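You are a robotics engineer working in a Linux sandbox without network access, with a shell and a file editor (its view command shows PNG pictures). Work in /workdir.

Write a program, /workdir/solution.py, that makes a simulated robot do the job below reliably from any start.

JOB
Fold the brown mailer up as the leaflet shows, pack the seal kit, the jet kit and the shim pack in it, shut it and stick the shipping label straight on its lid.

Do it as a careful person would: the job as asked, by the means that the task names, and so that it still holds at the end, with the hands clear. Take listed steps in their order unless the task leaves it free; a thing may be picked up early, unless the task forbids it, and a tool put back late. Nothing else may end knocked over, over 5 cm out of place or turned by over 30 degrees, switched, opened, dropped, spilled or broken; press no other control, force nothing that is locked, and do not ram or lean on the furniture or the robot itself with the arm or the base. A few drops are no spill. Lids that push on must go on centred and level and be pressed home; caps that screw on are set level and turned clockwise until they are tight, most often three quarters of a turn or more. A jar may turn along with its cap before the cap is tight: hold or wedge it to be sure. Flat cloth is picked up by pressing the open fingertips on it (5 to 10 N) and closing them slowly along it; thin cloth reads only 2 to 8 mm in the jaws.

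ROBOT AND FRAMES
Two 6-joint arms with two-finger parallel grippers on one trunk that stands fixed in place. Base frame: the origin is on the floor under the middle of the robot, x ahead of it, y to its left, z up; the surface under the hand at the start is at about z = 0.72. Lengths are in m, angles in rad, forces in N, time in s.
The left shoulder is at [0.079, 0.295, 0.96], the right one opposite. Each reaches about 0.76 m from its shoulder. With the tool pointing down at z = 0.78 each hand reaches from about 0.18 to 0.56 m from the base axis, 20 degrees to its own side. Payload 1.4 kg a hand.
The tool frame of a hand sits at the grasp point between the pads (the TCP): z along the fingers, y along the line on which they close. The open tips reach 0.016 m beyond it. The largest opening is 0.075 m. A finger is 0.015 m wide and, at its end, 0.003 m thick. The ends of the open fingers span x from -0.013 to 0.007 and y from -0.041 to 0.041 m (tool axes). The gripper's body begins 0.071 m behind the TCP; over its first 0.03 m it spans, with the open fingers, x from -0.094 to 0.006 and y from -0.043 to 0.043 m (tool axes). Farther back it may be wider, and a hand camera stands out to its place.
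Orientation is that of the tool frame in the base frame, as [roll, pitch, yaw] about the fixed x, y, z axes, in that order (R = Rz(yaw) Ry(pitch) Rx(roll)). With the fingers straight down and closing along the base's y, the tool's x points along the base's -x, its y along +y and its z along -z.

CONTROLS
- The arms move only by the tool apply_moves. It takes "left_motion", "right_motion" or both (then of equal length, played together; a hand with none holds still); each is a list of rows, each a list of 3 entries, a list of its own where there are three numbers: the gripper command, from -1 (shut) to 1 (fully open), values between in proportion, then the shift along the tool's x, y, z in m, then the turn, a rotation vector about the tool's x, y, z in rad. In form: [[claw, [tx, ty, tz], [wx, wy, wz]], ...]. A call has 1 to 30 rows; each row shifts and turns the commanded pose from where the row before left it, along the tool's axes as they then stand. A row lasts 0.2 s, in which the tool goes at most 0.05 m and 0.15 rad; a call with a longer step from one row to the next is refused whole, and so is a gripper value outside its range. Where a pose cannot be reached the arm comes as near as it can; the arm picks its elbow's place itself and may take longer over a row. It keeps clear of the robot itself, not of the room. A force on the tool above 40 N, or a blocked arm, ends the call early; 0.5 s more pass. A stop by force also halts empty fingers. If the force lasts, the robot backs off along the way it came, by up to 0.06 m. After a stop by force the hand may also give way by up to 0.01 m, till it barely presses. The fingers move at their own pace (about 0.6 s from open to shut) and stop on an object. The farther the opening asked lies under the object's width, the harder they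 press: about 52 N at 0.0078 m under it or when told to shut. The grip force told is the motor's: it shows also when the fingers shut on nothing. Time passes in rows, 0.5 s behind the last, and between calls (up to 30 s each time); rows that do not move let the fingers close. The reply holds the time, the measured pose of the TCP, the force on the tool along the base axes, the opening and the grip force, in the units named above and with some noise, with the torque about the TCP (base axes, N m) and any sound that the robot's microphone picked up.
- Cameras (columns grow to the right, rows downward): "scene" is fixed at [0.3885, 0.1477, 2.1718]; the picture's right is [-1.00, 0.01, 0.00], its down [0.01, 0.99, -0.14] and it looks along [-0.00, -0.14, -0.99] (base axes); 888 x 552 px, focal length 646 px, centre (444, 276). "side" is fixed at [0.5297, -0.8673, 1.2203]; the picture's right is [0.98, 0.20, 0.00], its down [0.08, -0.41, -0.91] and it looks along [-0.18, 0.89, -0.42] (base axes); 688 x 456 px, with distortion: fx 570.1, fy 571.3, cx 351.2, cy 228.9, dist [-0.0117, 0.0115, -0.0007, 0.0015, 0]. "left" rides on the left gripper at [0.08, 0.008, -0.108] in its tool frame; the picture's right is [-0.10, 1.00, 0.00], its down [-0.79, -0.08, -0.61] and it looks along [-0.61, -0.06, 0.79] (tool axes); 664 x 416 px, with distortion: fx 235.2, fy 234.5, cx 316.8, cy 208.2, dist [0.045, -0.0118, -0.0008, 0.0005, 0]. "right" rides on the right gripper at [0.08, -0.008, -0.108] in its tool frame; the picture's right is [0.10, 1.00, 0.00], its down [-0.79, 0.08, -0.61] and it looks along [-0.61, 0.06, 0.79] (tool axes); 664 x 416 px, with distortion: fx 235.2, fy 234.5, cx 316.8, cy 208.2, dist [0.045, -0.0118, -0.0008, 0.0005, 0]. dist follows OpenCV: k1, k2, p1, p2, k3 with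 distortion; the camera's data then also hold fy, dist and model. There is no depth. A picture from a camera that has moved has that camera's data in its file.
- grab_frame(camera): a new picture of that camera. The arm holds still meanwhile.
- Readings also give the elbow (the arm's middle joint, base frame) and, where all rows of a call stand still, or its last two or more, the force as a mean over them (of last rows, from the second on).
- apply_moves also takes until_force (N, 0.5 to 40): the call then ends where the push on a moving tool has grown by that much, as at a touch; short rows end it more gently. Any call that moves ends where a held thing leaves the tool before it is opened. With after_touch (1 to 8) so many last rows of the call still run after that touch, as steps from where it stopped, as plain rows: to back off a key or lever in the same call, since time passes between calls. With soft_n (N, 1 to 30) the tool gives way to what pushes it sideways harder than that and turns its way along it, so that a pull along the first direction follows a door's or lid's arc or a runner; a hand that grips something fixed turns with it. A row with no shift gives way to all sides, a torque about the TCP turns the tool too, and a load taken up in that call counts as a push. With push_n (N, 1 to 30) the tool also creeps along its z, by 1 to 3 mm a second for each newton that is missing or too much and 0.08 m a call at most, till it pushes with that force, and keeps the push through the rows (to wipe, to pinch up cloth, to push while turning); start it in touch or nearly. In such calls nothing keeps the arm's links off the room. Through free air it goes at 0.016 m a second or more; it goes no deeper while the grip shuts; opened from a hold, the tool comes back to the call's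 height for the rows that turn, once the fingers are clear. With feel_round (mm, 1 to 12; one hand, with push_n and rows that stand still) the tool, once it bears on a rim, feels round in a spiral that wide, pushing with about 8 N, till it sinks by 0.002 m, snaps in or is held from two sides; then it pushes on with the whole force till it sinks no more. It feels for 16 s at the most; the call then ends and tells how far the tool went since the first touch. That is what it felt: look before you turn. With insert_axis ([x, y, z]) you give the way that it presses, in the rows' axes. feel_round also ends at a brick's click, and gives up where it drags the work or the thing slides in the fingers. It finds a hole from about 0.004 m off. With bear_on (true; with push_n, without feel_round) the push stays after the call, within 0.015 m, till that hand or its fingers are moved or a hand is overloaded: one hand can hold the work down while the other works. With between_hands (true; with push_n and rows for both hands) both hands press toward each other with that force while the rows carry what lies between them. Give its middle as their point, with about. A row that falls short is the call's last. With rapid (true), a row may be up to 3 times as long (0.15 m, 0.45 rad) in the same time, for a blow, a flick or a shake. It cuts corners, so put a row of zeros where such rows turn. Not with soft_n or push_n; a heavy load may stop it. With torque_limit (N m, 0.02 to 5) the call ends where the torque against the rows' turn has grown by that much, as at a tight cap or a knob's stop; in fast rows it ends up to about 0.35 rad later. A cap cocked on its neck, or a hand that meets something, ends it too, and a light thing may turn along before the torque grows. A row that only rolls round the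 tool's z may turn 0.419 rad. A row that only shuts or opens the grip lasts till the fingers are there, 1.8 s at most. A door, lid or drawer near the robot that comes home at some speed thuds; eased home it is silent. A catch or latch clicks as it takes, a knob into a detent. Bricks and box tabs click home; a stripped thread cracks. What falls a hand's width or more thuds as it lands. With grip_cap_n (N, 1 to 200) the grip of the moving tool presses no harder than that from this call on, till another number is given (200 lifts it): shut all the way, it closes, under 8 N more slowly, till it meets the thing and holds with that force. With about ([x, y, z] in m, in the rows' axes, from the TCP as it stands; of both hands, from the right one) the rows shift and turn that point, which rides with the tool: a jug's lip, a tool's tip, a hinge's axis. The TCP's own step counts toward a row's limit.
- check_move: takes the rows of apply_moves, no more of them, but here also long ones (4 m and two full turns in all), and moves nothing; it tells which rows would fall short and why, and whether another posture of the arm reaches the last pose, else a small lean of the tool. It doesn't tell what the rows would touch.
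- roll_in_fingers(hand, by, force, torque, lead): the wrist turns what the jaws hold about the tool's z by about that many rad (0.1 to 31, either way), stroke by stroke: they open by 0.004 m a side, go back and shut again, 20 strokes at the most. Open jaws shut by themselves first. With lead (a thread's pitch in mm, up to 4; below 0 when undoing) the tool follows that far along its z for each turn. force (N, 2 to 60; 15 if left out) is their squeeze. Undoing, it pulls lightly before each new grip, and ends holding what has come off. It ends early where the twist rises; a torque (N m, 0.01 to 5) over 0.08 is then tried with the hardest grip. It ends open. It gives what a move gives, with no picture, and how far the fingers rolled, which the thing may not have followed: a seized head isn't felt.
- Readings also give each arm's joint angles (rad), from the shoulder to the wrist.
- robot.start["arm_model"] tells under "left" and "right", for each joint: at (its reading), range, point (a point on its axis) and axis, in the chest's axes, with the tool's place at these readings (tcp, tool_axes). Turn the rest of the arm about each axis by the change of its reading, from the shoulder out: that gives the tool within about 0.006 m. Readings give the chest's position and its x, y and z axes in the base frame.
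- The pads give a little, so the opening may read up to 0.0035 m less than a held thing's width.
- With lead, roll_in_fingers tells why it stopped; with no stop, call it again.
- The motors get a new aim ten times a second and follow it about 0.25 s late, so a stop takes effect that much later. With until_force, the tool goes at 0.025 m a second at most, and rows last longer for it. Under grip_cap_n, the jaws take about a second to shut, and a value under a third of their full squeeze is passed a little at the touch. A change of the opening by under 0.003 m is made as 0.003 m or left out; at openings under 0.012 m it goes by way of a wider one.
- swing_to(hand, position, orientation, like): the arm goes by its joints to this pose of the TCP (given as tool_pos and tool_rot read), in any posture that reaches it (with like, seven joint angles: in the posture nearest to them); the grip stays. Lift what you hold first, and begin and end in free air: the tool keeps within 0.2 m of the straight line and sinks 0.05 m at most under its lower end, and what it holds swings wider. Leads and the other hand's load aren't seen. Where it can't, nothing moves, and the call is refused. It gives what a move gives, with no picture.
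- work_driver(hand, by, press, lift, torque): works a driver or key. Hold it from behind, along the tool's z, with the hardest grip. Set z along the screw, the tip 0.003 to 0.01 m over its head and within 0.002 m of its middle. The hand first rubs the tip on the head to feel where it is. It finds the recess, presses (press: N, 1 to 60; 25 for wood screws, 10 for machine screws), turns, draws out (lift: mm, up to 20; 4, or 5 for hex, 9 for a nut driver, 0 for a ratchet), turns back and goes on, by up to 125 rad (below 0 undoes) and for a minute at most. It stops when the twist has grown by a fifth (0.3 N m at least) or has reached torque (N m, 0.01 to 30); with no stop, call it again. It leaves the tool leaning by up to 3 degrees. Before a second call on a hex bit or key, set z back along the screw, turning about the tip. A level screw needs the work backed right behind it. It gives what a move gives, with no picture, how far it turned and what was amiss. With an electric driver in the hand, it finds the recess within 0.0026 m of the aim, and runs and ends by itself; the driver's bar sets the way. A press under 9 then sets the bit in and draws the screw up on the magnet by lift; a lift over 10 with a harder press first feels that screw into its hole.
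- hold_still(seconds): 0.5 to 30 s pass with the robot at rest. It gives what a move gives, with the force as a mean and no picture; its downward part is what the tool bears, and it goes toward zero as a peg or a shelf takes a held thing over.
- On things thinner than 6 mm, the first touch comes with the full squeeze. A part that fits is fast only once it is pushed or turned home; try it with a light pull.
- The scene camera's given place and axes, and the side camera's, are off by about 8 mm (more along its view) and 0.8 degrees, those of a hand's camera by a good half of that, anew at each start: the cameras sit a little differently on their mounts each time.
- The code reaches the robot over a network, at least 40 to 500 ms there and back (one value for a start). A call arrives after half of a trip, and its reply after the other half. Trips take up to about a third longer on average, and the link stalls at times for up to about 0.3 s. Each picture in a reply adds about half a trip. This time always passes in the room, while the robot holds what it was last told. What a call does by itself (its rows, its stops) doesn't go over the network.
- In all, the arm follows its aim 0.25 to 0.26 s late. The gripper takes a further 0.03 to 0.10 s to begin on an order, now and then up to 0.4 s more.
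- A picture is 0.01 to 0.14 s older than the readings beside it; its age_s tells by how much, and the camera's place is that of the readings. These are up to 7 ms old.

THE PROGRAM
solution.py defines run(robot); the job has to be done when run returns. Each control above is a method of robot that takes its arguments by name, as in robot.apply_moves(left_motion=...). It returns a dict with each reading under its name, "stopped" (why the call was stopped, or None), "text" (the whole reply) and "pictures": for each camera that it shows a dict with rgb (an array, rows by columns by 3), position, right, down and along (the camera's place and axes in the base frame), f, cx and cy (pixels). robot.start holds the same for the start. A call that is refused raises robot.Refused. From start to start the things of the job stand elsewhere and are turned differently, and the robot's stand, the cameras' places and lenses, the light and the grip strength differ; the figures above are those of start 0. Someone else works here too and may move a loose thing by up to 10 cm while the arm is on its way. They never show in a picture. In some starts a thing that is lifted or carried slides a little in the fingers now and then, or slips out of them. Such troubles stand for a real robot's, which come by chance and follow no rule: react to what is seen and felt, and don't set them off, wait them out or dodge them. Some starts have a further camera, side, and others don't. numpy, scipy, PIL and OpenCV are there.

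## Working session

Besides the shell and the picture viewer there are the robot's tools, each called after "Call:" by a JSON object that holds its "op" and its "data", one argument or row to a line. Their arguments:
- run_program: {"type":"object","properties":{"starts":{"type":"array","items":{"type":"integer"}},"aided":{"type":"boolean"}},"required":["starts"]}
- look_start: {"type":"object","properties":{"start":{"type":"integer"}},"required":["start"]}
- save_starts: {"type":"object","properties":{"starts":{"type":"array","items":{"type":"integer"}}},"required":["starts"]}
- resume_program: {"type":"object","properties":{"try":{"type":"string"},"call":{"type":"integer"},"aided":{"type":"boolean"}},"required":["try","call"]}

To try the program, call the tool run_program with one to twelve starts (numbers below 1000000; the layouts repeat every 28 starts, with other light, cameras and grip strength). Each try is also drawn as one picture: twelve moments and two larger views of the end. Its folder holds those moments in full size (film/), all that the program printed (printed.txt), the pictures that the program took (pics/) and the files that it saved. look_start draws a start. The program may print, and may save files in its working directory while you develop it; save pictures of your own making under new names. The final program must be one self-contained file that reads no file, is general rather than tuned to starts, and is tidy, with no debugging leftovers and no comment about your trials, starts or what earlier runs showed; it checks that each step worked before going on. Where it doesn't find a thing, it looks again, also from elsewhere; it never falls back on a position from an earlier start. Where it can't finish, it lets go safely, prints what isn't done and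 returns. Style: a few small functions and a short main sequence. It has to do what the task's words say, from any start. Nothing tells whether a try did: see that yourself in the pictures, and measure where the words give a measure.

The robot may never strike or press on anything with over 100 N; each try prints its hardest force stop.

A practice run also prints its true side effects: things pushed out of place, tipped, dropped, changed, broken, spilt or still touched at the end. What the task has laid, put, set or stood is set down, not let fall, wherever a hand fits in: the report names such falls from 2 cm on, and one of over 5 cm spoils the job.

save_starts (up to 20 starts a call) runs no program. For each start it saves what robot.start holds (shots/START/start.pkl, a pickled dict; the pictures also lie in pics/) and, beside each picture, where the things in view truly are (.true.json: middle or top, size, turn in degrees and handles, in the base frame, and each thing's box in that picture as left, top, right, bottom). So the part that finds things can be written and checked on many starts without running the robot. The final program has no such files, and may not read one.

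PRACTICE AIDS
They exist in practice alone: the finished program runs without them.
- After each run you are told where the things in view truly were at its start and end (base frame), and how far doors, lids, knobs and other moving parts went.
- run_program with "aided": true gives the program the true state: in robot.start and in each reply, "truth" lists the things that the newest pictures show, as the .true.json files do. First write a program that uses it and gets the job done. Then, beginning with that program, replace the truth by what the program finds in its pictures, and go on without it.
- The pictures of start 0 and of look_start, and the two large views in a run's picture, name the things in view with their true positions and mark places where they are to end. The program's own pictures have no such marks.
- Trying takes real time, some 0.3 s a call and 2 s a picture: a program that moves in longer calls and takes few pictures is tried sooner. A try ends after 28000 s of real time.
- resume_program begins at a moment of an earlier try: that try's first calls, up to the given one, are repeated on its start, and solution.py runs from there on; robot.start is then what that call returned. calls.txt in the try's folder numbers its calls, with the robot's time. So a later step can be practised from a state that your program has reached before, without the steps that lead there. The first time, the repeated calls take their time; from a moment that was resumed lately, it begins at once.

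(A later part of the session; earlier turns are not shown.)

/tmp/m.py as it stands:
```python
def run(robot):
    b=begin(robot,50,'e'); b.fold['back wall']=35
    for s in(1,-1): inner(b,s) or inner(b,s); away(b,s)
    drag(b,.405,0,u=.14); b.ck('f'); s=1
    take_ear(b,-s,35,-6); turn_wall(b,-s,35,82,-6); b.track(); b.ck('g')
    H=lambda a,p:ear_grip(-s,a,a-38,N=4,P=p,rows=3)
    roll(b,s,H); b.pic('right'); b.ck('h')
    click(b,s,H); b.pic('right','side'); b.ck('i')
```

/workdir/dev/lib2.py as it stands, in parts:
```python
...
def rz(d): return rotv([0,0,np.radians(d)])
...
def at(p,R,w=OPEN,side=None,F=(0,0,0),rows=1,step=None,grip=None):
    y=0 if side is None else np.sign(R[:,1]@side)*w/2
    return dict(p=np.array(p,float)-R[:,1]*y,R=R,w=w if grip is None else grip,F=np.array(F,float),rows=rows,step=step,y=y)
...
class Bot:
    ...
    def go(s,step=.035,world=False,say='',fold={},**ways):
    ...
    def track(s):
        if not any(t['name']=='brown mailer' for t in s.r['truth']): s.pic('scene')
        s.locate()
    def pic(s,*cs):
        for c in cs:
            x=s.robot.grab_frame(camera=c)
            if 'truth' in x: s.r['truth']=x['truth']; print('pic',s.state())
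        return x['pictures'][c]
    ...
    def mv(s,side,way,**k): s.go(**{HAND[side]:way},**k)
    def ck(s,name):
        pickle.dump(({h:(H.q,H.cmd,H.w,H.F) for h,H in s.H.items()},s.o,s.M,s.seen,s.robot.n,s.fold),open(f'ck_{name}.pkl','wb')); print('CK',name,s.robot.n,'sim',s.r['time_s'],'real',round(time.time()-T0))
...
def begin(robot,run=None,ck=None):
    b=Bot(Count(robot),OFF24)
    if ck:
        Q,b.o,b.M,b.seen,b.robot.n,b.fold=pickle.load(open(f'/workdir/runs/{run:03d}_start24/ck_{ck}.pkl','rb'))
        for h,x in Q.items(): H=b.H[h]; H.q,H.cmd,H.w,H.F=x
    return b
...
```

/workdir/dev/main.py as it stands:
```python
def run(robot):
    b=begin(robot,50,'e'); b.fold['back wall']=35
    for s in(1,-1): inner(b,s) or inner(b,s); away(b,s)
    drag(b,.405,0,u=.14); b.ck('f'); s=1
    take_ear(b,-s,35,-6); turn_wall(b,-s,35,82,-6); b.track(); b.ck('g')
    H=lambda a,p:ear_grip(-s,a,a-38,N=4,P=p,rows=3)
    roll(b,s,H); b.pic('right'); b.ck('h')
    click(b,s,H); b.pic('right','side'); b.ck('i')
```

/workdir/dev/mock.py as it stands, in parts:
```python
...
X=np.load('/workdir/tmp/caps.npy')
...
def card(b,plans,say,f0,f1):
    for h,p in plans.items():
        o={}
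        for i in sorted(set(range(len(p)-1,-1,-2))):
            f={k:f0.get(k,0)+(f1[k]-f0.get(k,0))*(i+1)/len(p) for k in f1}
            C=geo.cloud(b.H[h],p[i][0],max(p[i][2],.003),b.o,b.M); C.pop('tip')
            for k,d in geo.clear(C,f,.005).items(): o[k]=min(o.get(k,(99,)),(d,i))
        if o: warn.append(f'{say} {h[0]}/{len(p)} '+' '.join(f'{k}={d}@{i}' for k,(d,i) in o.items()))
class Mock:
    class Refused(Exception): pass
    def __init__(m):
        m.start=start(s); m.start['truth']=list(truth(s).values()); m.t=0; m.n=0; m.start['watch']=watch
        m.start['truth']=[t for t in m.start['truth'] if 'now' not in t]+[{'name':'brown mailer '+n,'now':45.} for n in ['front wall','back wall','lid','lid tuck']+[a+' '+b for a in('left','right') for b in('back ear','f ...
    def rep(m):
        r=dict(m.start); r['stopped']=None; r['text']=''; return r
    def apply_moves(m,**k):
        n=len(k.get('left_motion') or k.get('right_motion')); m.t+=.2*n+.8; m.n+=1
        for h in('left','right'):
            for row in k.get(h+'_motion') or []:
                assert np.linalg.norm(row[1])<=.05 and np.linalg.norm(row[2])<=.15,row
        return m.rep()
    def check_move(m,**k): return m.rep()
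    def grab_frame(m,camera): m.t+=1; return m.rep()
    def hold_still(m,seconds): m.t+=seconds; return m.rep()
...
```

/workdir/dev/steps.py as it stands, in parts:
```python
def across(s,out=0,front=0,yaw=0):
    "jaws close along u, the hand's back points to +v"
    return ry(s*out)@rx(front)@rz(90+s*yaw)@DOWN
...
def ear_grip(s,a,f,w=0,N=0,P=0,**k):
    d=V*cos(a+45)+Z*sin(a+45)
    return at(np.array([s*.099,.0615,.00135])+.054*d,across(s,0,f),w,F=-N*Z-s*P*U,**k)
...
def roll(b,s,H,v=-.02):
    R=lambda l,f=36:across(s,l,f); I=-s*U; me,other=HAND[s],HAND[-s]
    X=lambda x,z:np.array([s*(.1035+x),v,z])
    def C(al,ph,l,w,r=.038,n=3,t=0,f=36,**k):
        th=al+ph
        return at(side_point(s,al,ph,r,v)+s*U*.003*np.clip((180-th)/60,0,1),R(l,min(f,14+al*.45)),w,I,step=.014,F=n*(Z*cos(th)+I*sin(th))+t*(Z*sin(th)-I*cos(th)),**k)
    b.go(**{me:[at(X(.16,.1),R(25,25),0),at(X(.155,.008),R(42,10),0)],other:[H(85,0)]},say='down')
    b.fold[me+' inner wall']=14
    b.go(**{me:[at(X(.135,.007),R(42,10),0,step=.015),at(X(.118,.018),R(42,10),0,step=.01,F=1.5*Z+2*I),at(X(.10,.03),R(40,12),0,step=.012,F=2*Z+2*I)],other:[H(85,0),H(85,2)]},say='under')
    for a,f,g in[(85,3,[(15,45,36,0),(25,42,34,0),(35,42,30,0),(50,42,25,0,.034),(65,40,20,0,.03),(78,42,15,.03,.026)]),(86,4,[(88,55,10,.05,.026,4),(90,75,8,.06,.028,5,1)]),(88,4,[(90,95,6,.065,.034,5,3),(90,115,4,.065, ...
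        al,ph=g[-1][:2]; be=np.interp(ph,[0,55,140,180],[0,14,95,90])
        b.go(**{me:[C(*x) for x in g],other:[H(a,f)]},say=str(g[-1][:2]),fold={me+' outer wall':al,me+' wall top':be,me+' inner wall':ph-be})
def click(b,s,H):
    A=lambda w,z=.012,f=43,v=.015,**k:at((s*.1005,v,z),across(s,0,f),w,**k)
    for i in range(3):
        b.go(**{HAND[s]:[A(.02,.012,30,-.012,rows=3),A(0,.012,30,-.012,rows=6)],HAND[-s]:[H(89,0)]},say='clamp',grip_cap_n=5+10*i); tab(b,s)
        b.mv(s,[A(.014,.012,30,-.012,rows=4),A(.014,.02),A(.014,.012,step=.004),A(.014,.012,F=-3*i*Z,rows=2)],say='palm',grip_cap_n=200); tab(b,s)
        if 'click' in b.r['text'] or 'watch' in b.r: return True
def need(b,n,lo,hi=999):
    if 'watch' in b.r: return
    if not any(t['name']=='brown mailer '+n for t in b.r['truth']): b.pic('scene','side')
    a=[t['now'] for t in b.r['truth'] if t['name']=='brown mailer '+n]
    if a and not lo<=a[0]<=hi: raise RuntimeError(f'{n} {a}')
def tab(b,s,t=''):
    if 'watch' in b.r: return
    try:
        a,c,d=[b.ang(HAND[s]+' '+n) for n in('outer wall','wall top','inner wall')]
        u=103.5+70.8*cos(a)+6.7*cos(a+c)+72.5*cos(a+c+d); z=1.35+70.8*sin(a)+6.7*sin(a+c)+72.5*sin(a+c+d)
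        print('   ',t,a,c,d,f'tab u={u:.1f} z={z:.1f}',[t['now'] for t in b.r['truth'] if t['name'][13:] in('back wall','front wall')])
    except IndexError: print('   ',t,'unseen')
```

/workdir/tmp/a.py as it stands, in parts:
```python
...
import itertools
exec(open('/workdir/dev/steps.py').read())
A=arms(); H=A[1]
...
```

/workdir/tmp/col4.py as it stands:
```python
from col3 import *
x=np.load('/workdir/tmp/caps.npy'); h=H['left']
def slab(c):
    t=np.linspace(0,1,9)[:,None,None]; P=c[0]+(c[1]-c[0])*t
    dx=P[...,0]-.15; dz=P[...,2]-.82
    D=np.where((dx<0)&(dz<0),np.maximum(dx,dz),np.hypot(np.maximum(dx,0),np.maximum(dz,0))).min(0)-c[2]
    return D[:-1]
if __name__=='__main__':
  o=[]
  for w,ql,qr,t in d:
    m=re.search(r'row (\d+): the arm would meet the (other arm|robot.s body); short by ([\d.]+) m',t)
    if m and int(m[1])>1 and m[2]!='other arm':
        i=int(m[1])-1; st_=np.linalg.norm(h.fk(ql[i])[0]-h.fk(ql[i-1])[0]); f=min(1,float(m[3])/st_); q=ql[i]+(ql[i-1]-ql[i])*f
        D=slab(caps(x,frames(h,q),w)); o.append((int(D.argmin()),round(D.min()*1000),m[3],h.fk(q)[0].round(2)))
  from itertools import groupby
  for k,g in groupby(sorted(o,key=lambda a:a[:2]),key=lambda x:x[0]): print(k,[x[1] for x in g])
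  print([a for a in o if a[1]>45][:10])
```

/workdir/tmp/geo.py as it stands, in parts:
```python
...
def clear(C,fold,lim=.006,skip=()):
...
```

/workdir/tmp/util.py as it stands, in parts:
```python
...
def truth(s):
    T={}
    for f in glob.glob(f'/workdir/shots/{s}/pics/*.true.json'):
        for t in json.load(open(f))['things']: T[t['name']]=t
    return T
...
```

```bash
cd /workdir && python3 - <<'E'
p='/workdir/dev/mock.py'; t=open(p).read()
t=t.replace("            for k,d in geo.clear(C,f,.005).items()","""            for t in OBST:
                for k,P in C.items():
                    Q=np.abs((b.o+P@b.M.T-t['centre'])@geo.rz(t['yaw']))-np.array(t['size'])/2; d=round(1000*(np.linalg.norm(np.maximum(Q,0),axis=1).min()-.033*(k=='wrist')))
                    if d<12: n=k+':'+t['name'][:7]; o[n]=min(o.get(n,(99,)),(d,i))
            for k,d in geo.clear(C,f,.005).items()""")
t=t.replace("class Mock:","OBST=[t for n,t in truth(s).items() if n in('label feeder','shipping label','parts order board')]\nclass Mock:")
open(p,'w').write(t)
E
dev/mk <<'E' | grep " r/\|slab\|arm"
def run(robot):
    b=begin(robot,51,'g'); s=1
    H=lambda a,p:ear_grip(-s,a,a-38,N=4,P=p,rows=3)
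    roll(b,s,H)
E
python3 - <<'E'
p='/workdir/dev/steps.py'; t=open(p).read()
t=t.replace("R(25,25),0),at(X(.155,.008),R(42,10),0)]","R(25,25),0),at(X(.155,.008),R(42,25),0)]").replace("R(42,10)","R(42,25)").replace("R(40,12)","R(40,25)").replace("min(f,14+al*.45)","min(f,25+al*.25)")
open(p,'w').write(t)
E
echo; cp dev/main.py /tmp/m.py; dev/mk < /tmp/m.py | grep " r/\|slab\|arm"
```

```text
down r/8 fing:shippin=0@7 body:shippin=10@7
under r/7 fing:shippin=2@0 body:shippin=5@2 fing:label f=8@2
(78, 42) r/11 fing:riw=2@4
(90, 172) r/3 fing:riw=3@0 fing:row=2@2 fing:rwt=2@2

(78, 42) r/11 fing:riw=2@2
(90, 172) r/3 fing:riw=3@0 fing:row=2@2 fing:rwt=2@2
```

```bash
cd /workdir && dev/mk <<'E' | tail -1
def run(robot):
    b=begin(robot,51,'g'); s=1
    H=lambda a,p:ear_grip(-s,a,a-38,N=4,P=p,rows=3)
    roll(b,s,H); b.pic('right'); need(b,'right inner wall',60); b.ck('h')
    click(b,s,H); b.pic('right','side'); b.ck('i')
E
```

```text
mock time 22 calls 9
```

Call:
{"op": "resume_program", "data": {
  "try": "051_start24",
  "call": 88,
  "aided": true
}}

```text
start 24: the program ran to its end; ended at 267 s after 16 calls; force stops 0; side effects: post box left back ear is still touched; post box right side is still touched; post box right inner is still touched; post box right roll is still touched; picture: runs/052_start24/film.png
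truly, at the start (base frame, m): brown mailer middle [0.377, -0.019, 0.721], turned -99.0 degrees; seal kit middle [0.435, 0.419, 0.74], turned -98.0 degrees; brown mailer inside top [0.381, -0.02, 0.723], turned -99.0 degrees; jet kit middle [0.593, 0.397, 0.74], turned -98.0 degrees; shim pack middle [0.514, 0.408, 0.74], turned -98.0 degrees; shipping label middle [0.529, -0.328, 0.795], turned -68.0 degrees; label feeder middle [0.564, -0.314, 0.757], turned -68.0 degrees; brown mailer right inner wall middle [0.344, -0.233, 0.721], turned to 0.0 degrees (shut 90.0, open 0.0); brown mailer right wall top middle [0.35, -0.195, 0.721], turned to 0.0 degrees (shut 90.0, open 0.0); brown mailer right outer wall middle [0.356, -0.157, 0.721], turned to 0.0 degrees (shut 90.0, open 0.0); brown mailer right back ear middle [0.452, -0.16, 0.721], turned to 0.0 degrees (shut 90.0, open 0.0); brown mailer right lid wing middle [0.55, -0.166, 0.721], turned to 0.0 degrees (shut 90.0, open 0.0); brown mailer right front ear middle [0.263, -0.131, 0.721], turned to -0.0 degrees (shut 90.0, open 0.0); parts order board middle [0.512, 0.398, 0.734], turned 172.0 degrees; brown mailer left inner wall middle [0.41, 0.194, 0.721], turned to 0.0 degrees (shut 90.0, open 0.0)
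truly, at the end (base frame, m): brown mailer middle [0.409, 0.0, 0.721], turned -88.0 degrees; seal kit middle [0.435, 0.419, 0.74], turned -98.0 degrees; brown mailer inside top [0.413, 0.0, 0.723], turned -88.0 degrees; jet kit middle [0.593, 0.397, 0.74], turned -98.0 degrees; shim pack middle [0.514, 0.408, 0.74], turned -98.0 degrees; shipping label middle [0.529, -0.328, 0.795], turned -68.0 degrees; brown mailer right outer wall middle [0.413, -0.103, 0.757], turned to 90.3 degrees (shut 90.0, open 0.0); brown mailer right inner wall middle [0.413, -0.094, 0.762], turned to 119.9 degrees (shut 90.0, open 0.0); brown mailer left back ear middle [0.439, 0.101, 0.756], turned to 89.8 degrees (shut 90.0, open 0.0); brown mailer right back ear middle [0.447, -0.098, 0.756], turned to 90.1 degrees (shut 90.0, open 0.0); brown mailer right wall top middle [0.413, -0.1, 0.795], turned to 54.5 degrees (shut 90.0, open 0.0); brown mailer right front ear middle [0.374, -0.101, 0.759], turned to 89.9 degrees (shut 90.0, open 0.0); brown mailer left front ear middle [0.366, 0.101, 0.759], turned to 84.5 degrees (shut 90.0, open 0.0); brown mailer left outer wall middle [0.404, 0.139, 0.721], turned to 0.0 degrees (shut 90.0, open 0.0); brown mailer left wall top middle [0.402, 0.178, 0.722], turned to 0.2 degrees (shut 90.0, open 0.0); brown mailer left lid wing middle [0.467, 0.121, 0.853], turned to 0.1 degrees (shut 90.0, open 0.0)
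truly, parts that move: brown mailer right inner wall turns from 90 (shut) to 0 (open) degrees: 0 at the start, -0.1 to 123.1 on the way, 119.9 at the end; brown mailer right wall top turns from 90 (shut) to 0 (open) degrees: 0 at the start, -0.5 to 55.9 on the way, 54.5 at the end; brown mailer right outer wall turns from 90 (shut) to 0 (open) degrees: 0 at the start, 0 to 90.4 on the way, 90.3 at the end; brown mailer right back ear turns from 90 (shut) to 0 (open) degrees: 0 at the start, 0 to 92.6 on the way, 90.1 at the end; brown mailer right lid wing turns from 90 (shut) to 0 (open) degrees: 0 at the start, 0 to 0.1 on the way, 0.1 at the end; brown mailer right front ear turns from 90 (shut) to 0 (open) degrees: -0 at the start, -0 to 94.1 on the way, 89.9 at the end; brown mailer left inner wall turns from 90 (shut) to 0 (open) degrees: 0 at the start, -0.1 to 36.3 on the way, 12.6 at the end; brown mailer left wall top turns from 90 (shut) to 0 (open) degrees: 0.1 at the start, -0.7 to 1.5 on the way, 0.2 at the end
down r 257,-22,9 e -1,-2,1 F -3,-3,2 w0 l -100,23,43 e -1,-4,0 F -2,-1,5 w2 M0,2,1/-1/0 lbe=90 B=87
under r 199,-17,37 e -5,3,7 F 2,3,-5 w0 l -104,27,43 e -5,0,0 F -3,-0,5 w2 M-10,1,1/-3/0 riw=34 lbe=94 rwt=12 row=10
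(78, 42) r 116,-22,100 e -8,-2,4 F 3,-4,1 w30 l -98,25,43 e 1,-1,0 F -4,1,3 w2 M-8,-7,2/-7/0 riw=22 lbe=97 rwt=6 row=82
(90, 75) r 104,-26,80 e 0,-6,-2 F 5,-2,6 w60 l -96,24,43 e 3,-2,1 F -3,1,5 w2 M-8,-11,1/-10/0 rwt=44 lbe=99 riw=36 row=90 rfe=94
(90, 115) r 89,-31,48 e -2,-11,-8 F -0,0,3 w65 l -90,22,42 e 9,-3,1 F 0,2,2 w2 M-3,-14,2/-11/0 rwt=46 riw=82 row=88 rfe=89
(90, 145) r 85,-23,34 e -6,-3,5 F 0,-2,8 w50 l -93,22,41 e 6,-2,1 F 1,0,7 w2 M-2,-12,2/-10/0 riw=99 lbe=97 rwt=40
(90, 172) r 92,-10,31 e -5,10,19 F 3,-6,14 w28 l -98,22,41 e 1,-2,1 F -1,-1,7 w2 M-3,-7,1/-6/0 riw=117 row=90 rwt=38 lbe=95 lfe=86
pic M-3,-7,1/-6/0
CK h 96 sim 250.3 real 111
clamp r 90,1,33 e -11,13,21 F 2,-4,12 w34 l -100,23,41 e -1,-1,1 F -0,-1,7 w3 M-3,-2,1/-3/0 riw=108 rwt=40 lbe=93
     89.3 40.4 108.0 tab u=61.3 z=16.0 []
palm r 93,23,33 e -7,8,21 F 3,-6,12 w18 M-5,11,1/3/0 riw=116 rwt=50 lbe=89 lfe=84
     89.8 49.6 116.4 tab u=80.9 z=6.2 []
clamp r 89,18,32 e -11,30,20 F 1,2,4 w24 l -104,24,41 e -5,0,1 F -1,-1,5 w3 M-5,8,1/1/0 riw=115 rwt=46
     89.6 45.7 114.6 tab u=74.3 z=8.8 []
STOP 11 stopped in row 5 (right hand): the held thing left the tool; the comma
palm r 95,20,34 e 0,0,0 F -0,0,0 w16 M-5,11,3/1/1 riw=122 rwt=48 rbe=90
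     90.2 47.6 122.0 tab u=85.5 z=5.3 []
clamp r 97,11,30 e -4,23,18 F 1,1,4 w9 l -102,24,41 e -3,-0,1 F -1,0,6 w2 M-4,6,1/0/0 rwt=56
     90.4 55.9 123.1 tab u=96.7 z=3.4 []
palm r 98,14,19 e -2,-1,7 F 0,-2,13 w14 M-3,6,1/0/0 riw=120 rwt=54
     90.3 54.2 120.1 tab u=90.9 z=3.9 []
pic M-3,6,1/0/0
pic M-3,6,1/0/0
CK i 104 sim 266.5 real 177
```

```bash
cd /workdir
python3 - <<'E'
p='/workdir/dev/steps.py'; t=open(p).read()
t=t.replace("""[t['now'] for t in b.r['truth'] if t['name'][13:] in('back wall','front wall')])""","""walls(b))""")
t+='''def walls(b):
    T={t['name'][13:]:np.array(t['centre']) for t in b.r['truth'] if 'centre' in t}; o=[]
    for k in('front','back'):
        z=[T[n][2]-.72135 for n in T if n.endswith(k+' ear')]; a=[t['now'] for t in b.r['truth'] if t['name'][13:]==k+' wall']
        o.append(a[0] if a else None)
    return o
'''
open(p,'w').write(t)
E
dev/mk <<'E' | tail -1
def run(robot):
    b=begin(robot,52,'i'); s=1; b.track()
    H=lambda a,p:ear_grip(-s,a,a-38,N=4,P=p,rows=3)
    A=lambda w,N=0,z=.017,f=43,v=.015,**k:at((s*.103,v,z),across(s,-5,f),w,F=-N*Z,**k)
    def show(t): b.pic('scene'); tab(b,s,t)
    b.go(right=[A(.022,0,.026,rows=3),A(0,0,.026,rows=7)],left=[H(86,0)],say='clamp',grip_cap_n=12); show('')
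    for N in(10,18,26):
        b.mv(s,[A(0,N,rows=3),A(0,N,rows=5)],say=f'press{N}',grip_cap_n=8); show(N)
    b.mv(s,[A(0,26,rows=8)],say='firm',grip_cap_n=25); show('')
    b.mv(s,[A(0,26,rows=8)],say='light',grip_cap_n=4); show('')
    b.ck('j'); b.pic('right','side')
E
```

```text
mock time 23 calls 6
```

Call:
{"op": "resume_program", "data": {
  "try": "052_start24",
  "call": 104,
  "aided": true
}}

```text
start 24: the program ran to its end; ended at 284 s after 14 calls; force stops 0; side effects: post box left back ear is still touched; post box right side is still touched; post box right inner is still touched; post box right roll is still touched; picture: runs/053_start24/film.png
truly, at the start (base frame, m): brown mailer middle [0.377, -0.019, 0.721], turned -99.0 degrees; seal kit middle [0.435, 0.419, 0.74], turned -98.0 degrees; brown mailer inside top [0.381, -0.02, 0.723], turned -99.0 degrees; jet kit middle [0.593, 0.397, 0.74], turned -98.0 degrees; shim pack middle [0.514, 0.408, 0.74], turned -98.0 degrees; shipping label middle [0.529, -0.328, 0.795], turned -68.0 degrees; label feeder middle [0.564, -0.314, 0.757], turned -68.0 degrees; brown mailer right inner wall middle [0.344, -0.233, 0.721], turned to 0.0 degrees (shut 90.0, open 0.0); brown mailer right wall top middle [0.35, -0.195, 0.721], turned to 0.0 degrees (shut 90.0, open 0.0); brown mailer right outer wall middle [0.356, -0.157, 0.721], turned to 0.0 degrees (shut 90.0, open 0.0); brown mailer right back ear middle [0.452, -0.16, 0.721], turned to 0.0 degrees (shut 90.0, open 0.0); brown mailer right lid wing middle [0.55, -0.166, 0.721], turned to 0.0 degrees (shut 90.0, open 0.0); brown mailer right front ear middle [0.263, -0.131, 0.721], turned to -0.0 degrees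 (shut 90.0, open 0.0); parts order board middle [0.512, 0.398, 0.734], turned 172.0 degrees; brown mailer left inner wall middle [0.41, 0.194, 0.721], turned to 0.0 degrees (shut 90.0, open 0.0)
truly, at the end (base frame, m): brown mailer middle [0.414, -0.003, 0.721], turned -88.0 degrees; seal kit middle [0.435, 0.419, 0.74], turned -98.0 degrees; brown mailer inside top [0.418, -0.002, 0.723], turned -88.0 degrees; jet kit middle [0.593, 0.397, 0.74], turned -98.0 degrees; shim pack middle [0.514, 0.408, 0.74], turned -98.0 degrees; shipping label middle [0.529, -0.328, 0.795], turned -68.0 degrees; brown mailer right outer wall middle [0.418, -0.106, 0.757], turned to 90.3 degrees (shut 90.0, open 0.0); brown mailer right inner wall middle [0.417, -0.099, 0.761], turned to 117.7 degrees (shut 90.0, open 0.0); brown mailer left back ear middle [0.444, 0.099, 0.757], turned to 89.4 degrees (shut 90.0, open 0.0); brown mailer right back ear middle [0.452, -0.101, 0.757], turned to 90.0 degrees (shut 90.0, open 0.0); brown mailer right wall top middle [0.418, -0.102, 0.794], turned to 62.0 degrees (shut 90.0, open 0.0); brown mailer right front ear middle [0.379, -0.104, 0.759], turned to 90.0 degrees (shut 90.0, open 0.0); brown mailer left front ear middle [0.371, 0.098, 0.759], turned to 84.5 degrees (shut 90.0, open 0.0); brown mailer left outer wall middle [0.408, 0.136, 0.722], turned to 0.6 degrees (shut 90.0, open 0.0); brown mailer left wall top middle [0.406, 0.175, 0.722], turned to 0.2 degrees (shut 90.0, open 0.0); brown mailer left lid wing middle [0.475, 0.119, 0.853], turned to 0.1 degrees (shut 90.0, open 0.0)
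truly, parts that move: brown mailer right inner wall turns from 90 (shut) to 0 (open) degrees: 0 at the start, 0 to 123.1 on the way, 117.7 at the end; brown mailer right wall top turns from 90 (shut) to 0 (open) degrees: 0 at the start, -0.2 to 62 on the way, 62 at the end; brown mailer right outer wall turns from 90 (shut) to 0 (open) degrees: 0 at the start, 0 to 90.4 on the way, 90.3 at the end; brown mailer right back ear turns from 90 (shut) to 0 (open) degrees: 0 at the start, 0 to 92.5 on the way, 90 at the end; brown mailer right lid wing turns from 90 (shut) to 0 (open) degrees: 0 at the start, 0 to 0.1 on the way, 0.1 at the end; brown mailer right front ear turns from 90 (shut) to 0 (open) degrees: -0 at the start, -0 to 94.1 on the way, 90 at the end; brown mailer left inner wall turns from 90 (shut) to 0 (open) degrees: 0 at the start, 0 to 12.6 on the way, 12.6 at the end; brown mailer left back ear turns from 90 (shut) to 0 (open) degrees: 87.7 at the start, 87.7 to 99.1 on the way, 89.4 at the end
clamp r 106,13,26 e 3,-2,-0 F 1,-0,2 w10 l -99,24,41 e -0,-2,-1 F -1,-2,5 w3 M3,5,2/0/0 rwt=59
pic M3,5,2/0/0
     90.4 58.8 120.8 tab u=97.3 z=3.1 [None, None]
press10 r 104,11,21 e 1,-4,4 F 3,-2,15 w10 M3,5,1/0/0
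pic M3,5,1/0/0 rwt=60
    10 90.4 60.2 119.5 tab u=97.3 z=2.9 [None, None]
press18 r 104,8,16 e 1,-7,-1 F 2,-0,20 w10 M3,5,1/0/0 riw=119
pic M3,5,1/0/0
    18 90.3 61.0 118.6 tab u=97.1 z=2.9 [None, None]
press26 r 106,3,9 e 3,-12,-8 F -1,2,25 w10 M3,5,1/0/0 rwt=62
pic M3,5,1/0/0
    26 90.3 61.7 118.0 tab u=97.2 z=2.8 [None, None]
firm r 107,2,8 e 4,-13,-9 F 2,0,26 w10 M3,5,1/0/0
pic M3,5,1/0/0
     90.3 61.8 117.9 tab u=97.2 z=2.8 [None, None]
light r 107,2,8 e 4,-13,-9 F 0,1,26 w10 M3,5,1/0/0
pic M3,5,1/0/0
     90.3 61.9 117.8 tab u=97.2 z=2.8 [None, None]
CK j 116 sim 283.0 real 203
pic M3,5,1/0/0
pic M3,5,1/0/0
```

```bash
cd /workdir; ls; ls dev tmp runs | head -150
```

```text
dev
pics
runs
shots
solution.py
start0
tmp
dev:
base0.py
card.py
lib1.py
lib2.py
main.py
mk
mock.py
steps.py

runs:
003_start14
004_start14
005_start24
006_start24
007_start24
008_start24
009_start24
010_start24
011_start24
012_start24
013_start24
014_start24
015_start24
016_start24
017_start24
018_start24
019_start24
020_start24
021_start24
022_start24
023_start24
024_start24
025_start24
026_start24
027_start24
028_start24
029_start24
030_start24
031_start24
032_start24
033_start24
034_start24
035_start24
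036_start24
037_start24
038_start24
039_start24
040_start24
041_start24
042_start24
042_start52
043_start24
044_start24
045_start24
046_start24
047_start24
048_start24
049_start24
050_start24
051_start24
052_start24
053_start24

tmp:
a.png
a.py
body.py
cal.py
caps.npy
col.py
col2.py
col3.out
col3.py
col4.py
geo.py
kin.py
lay.py
lay2.py
m0.png
m1.png
mont.py
pnp.pkl
pnp.py
stiff.py
tile.py
util.py
```

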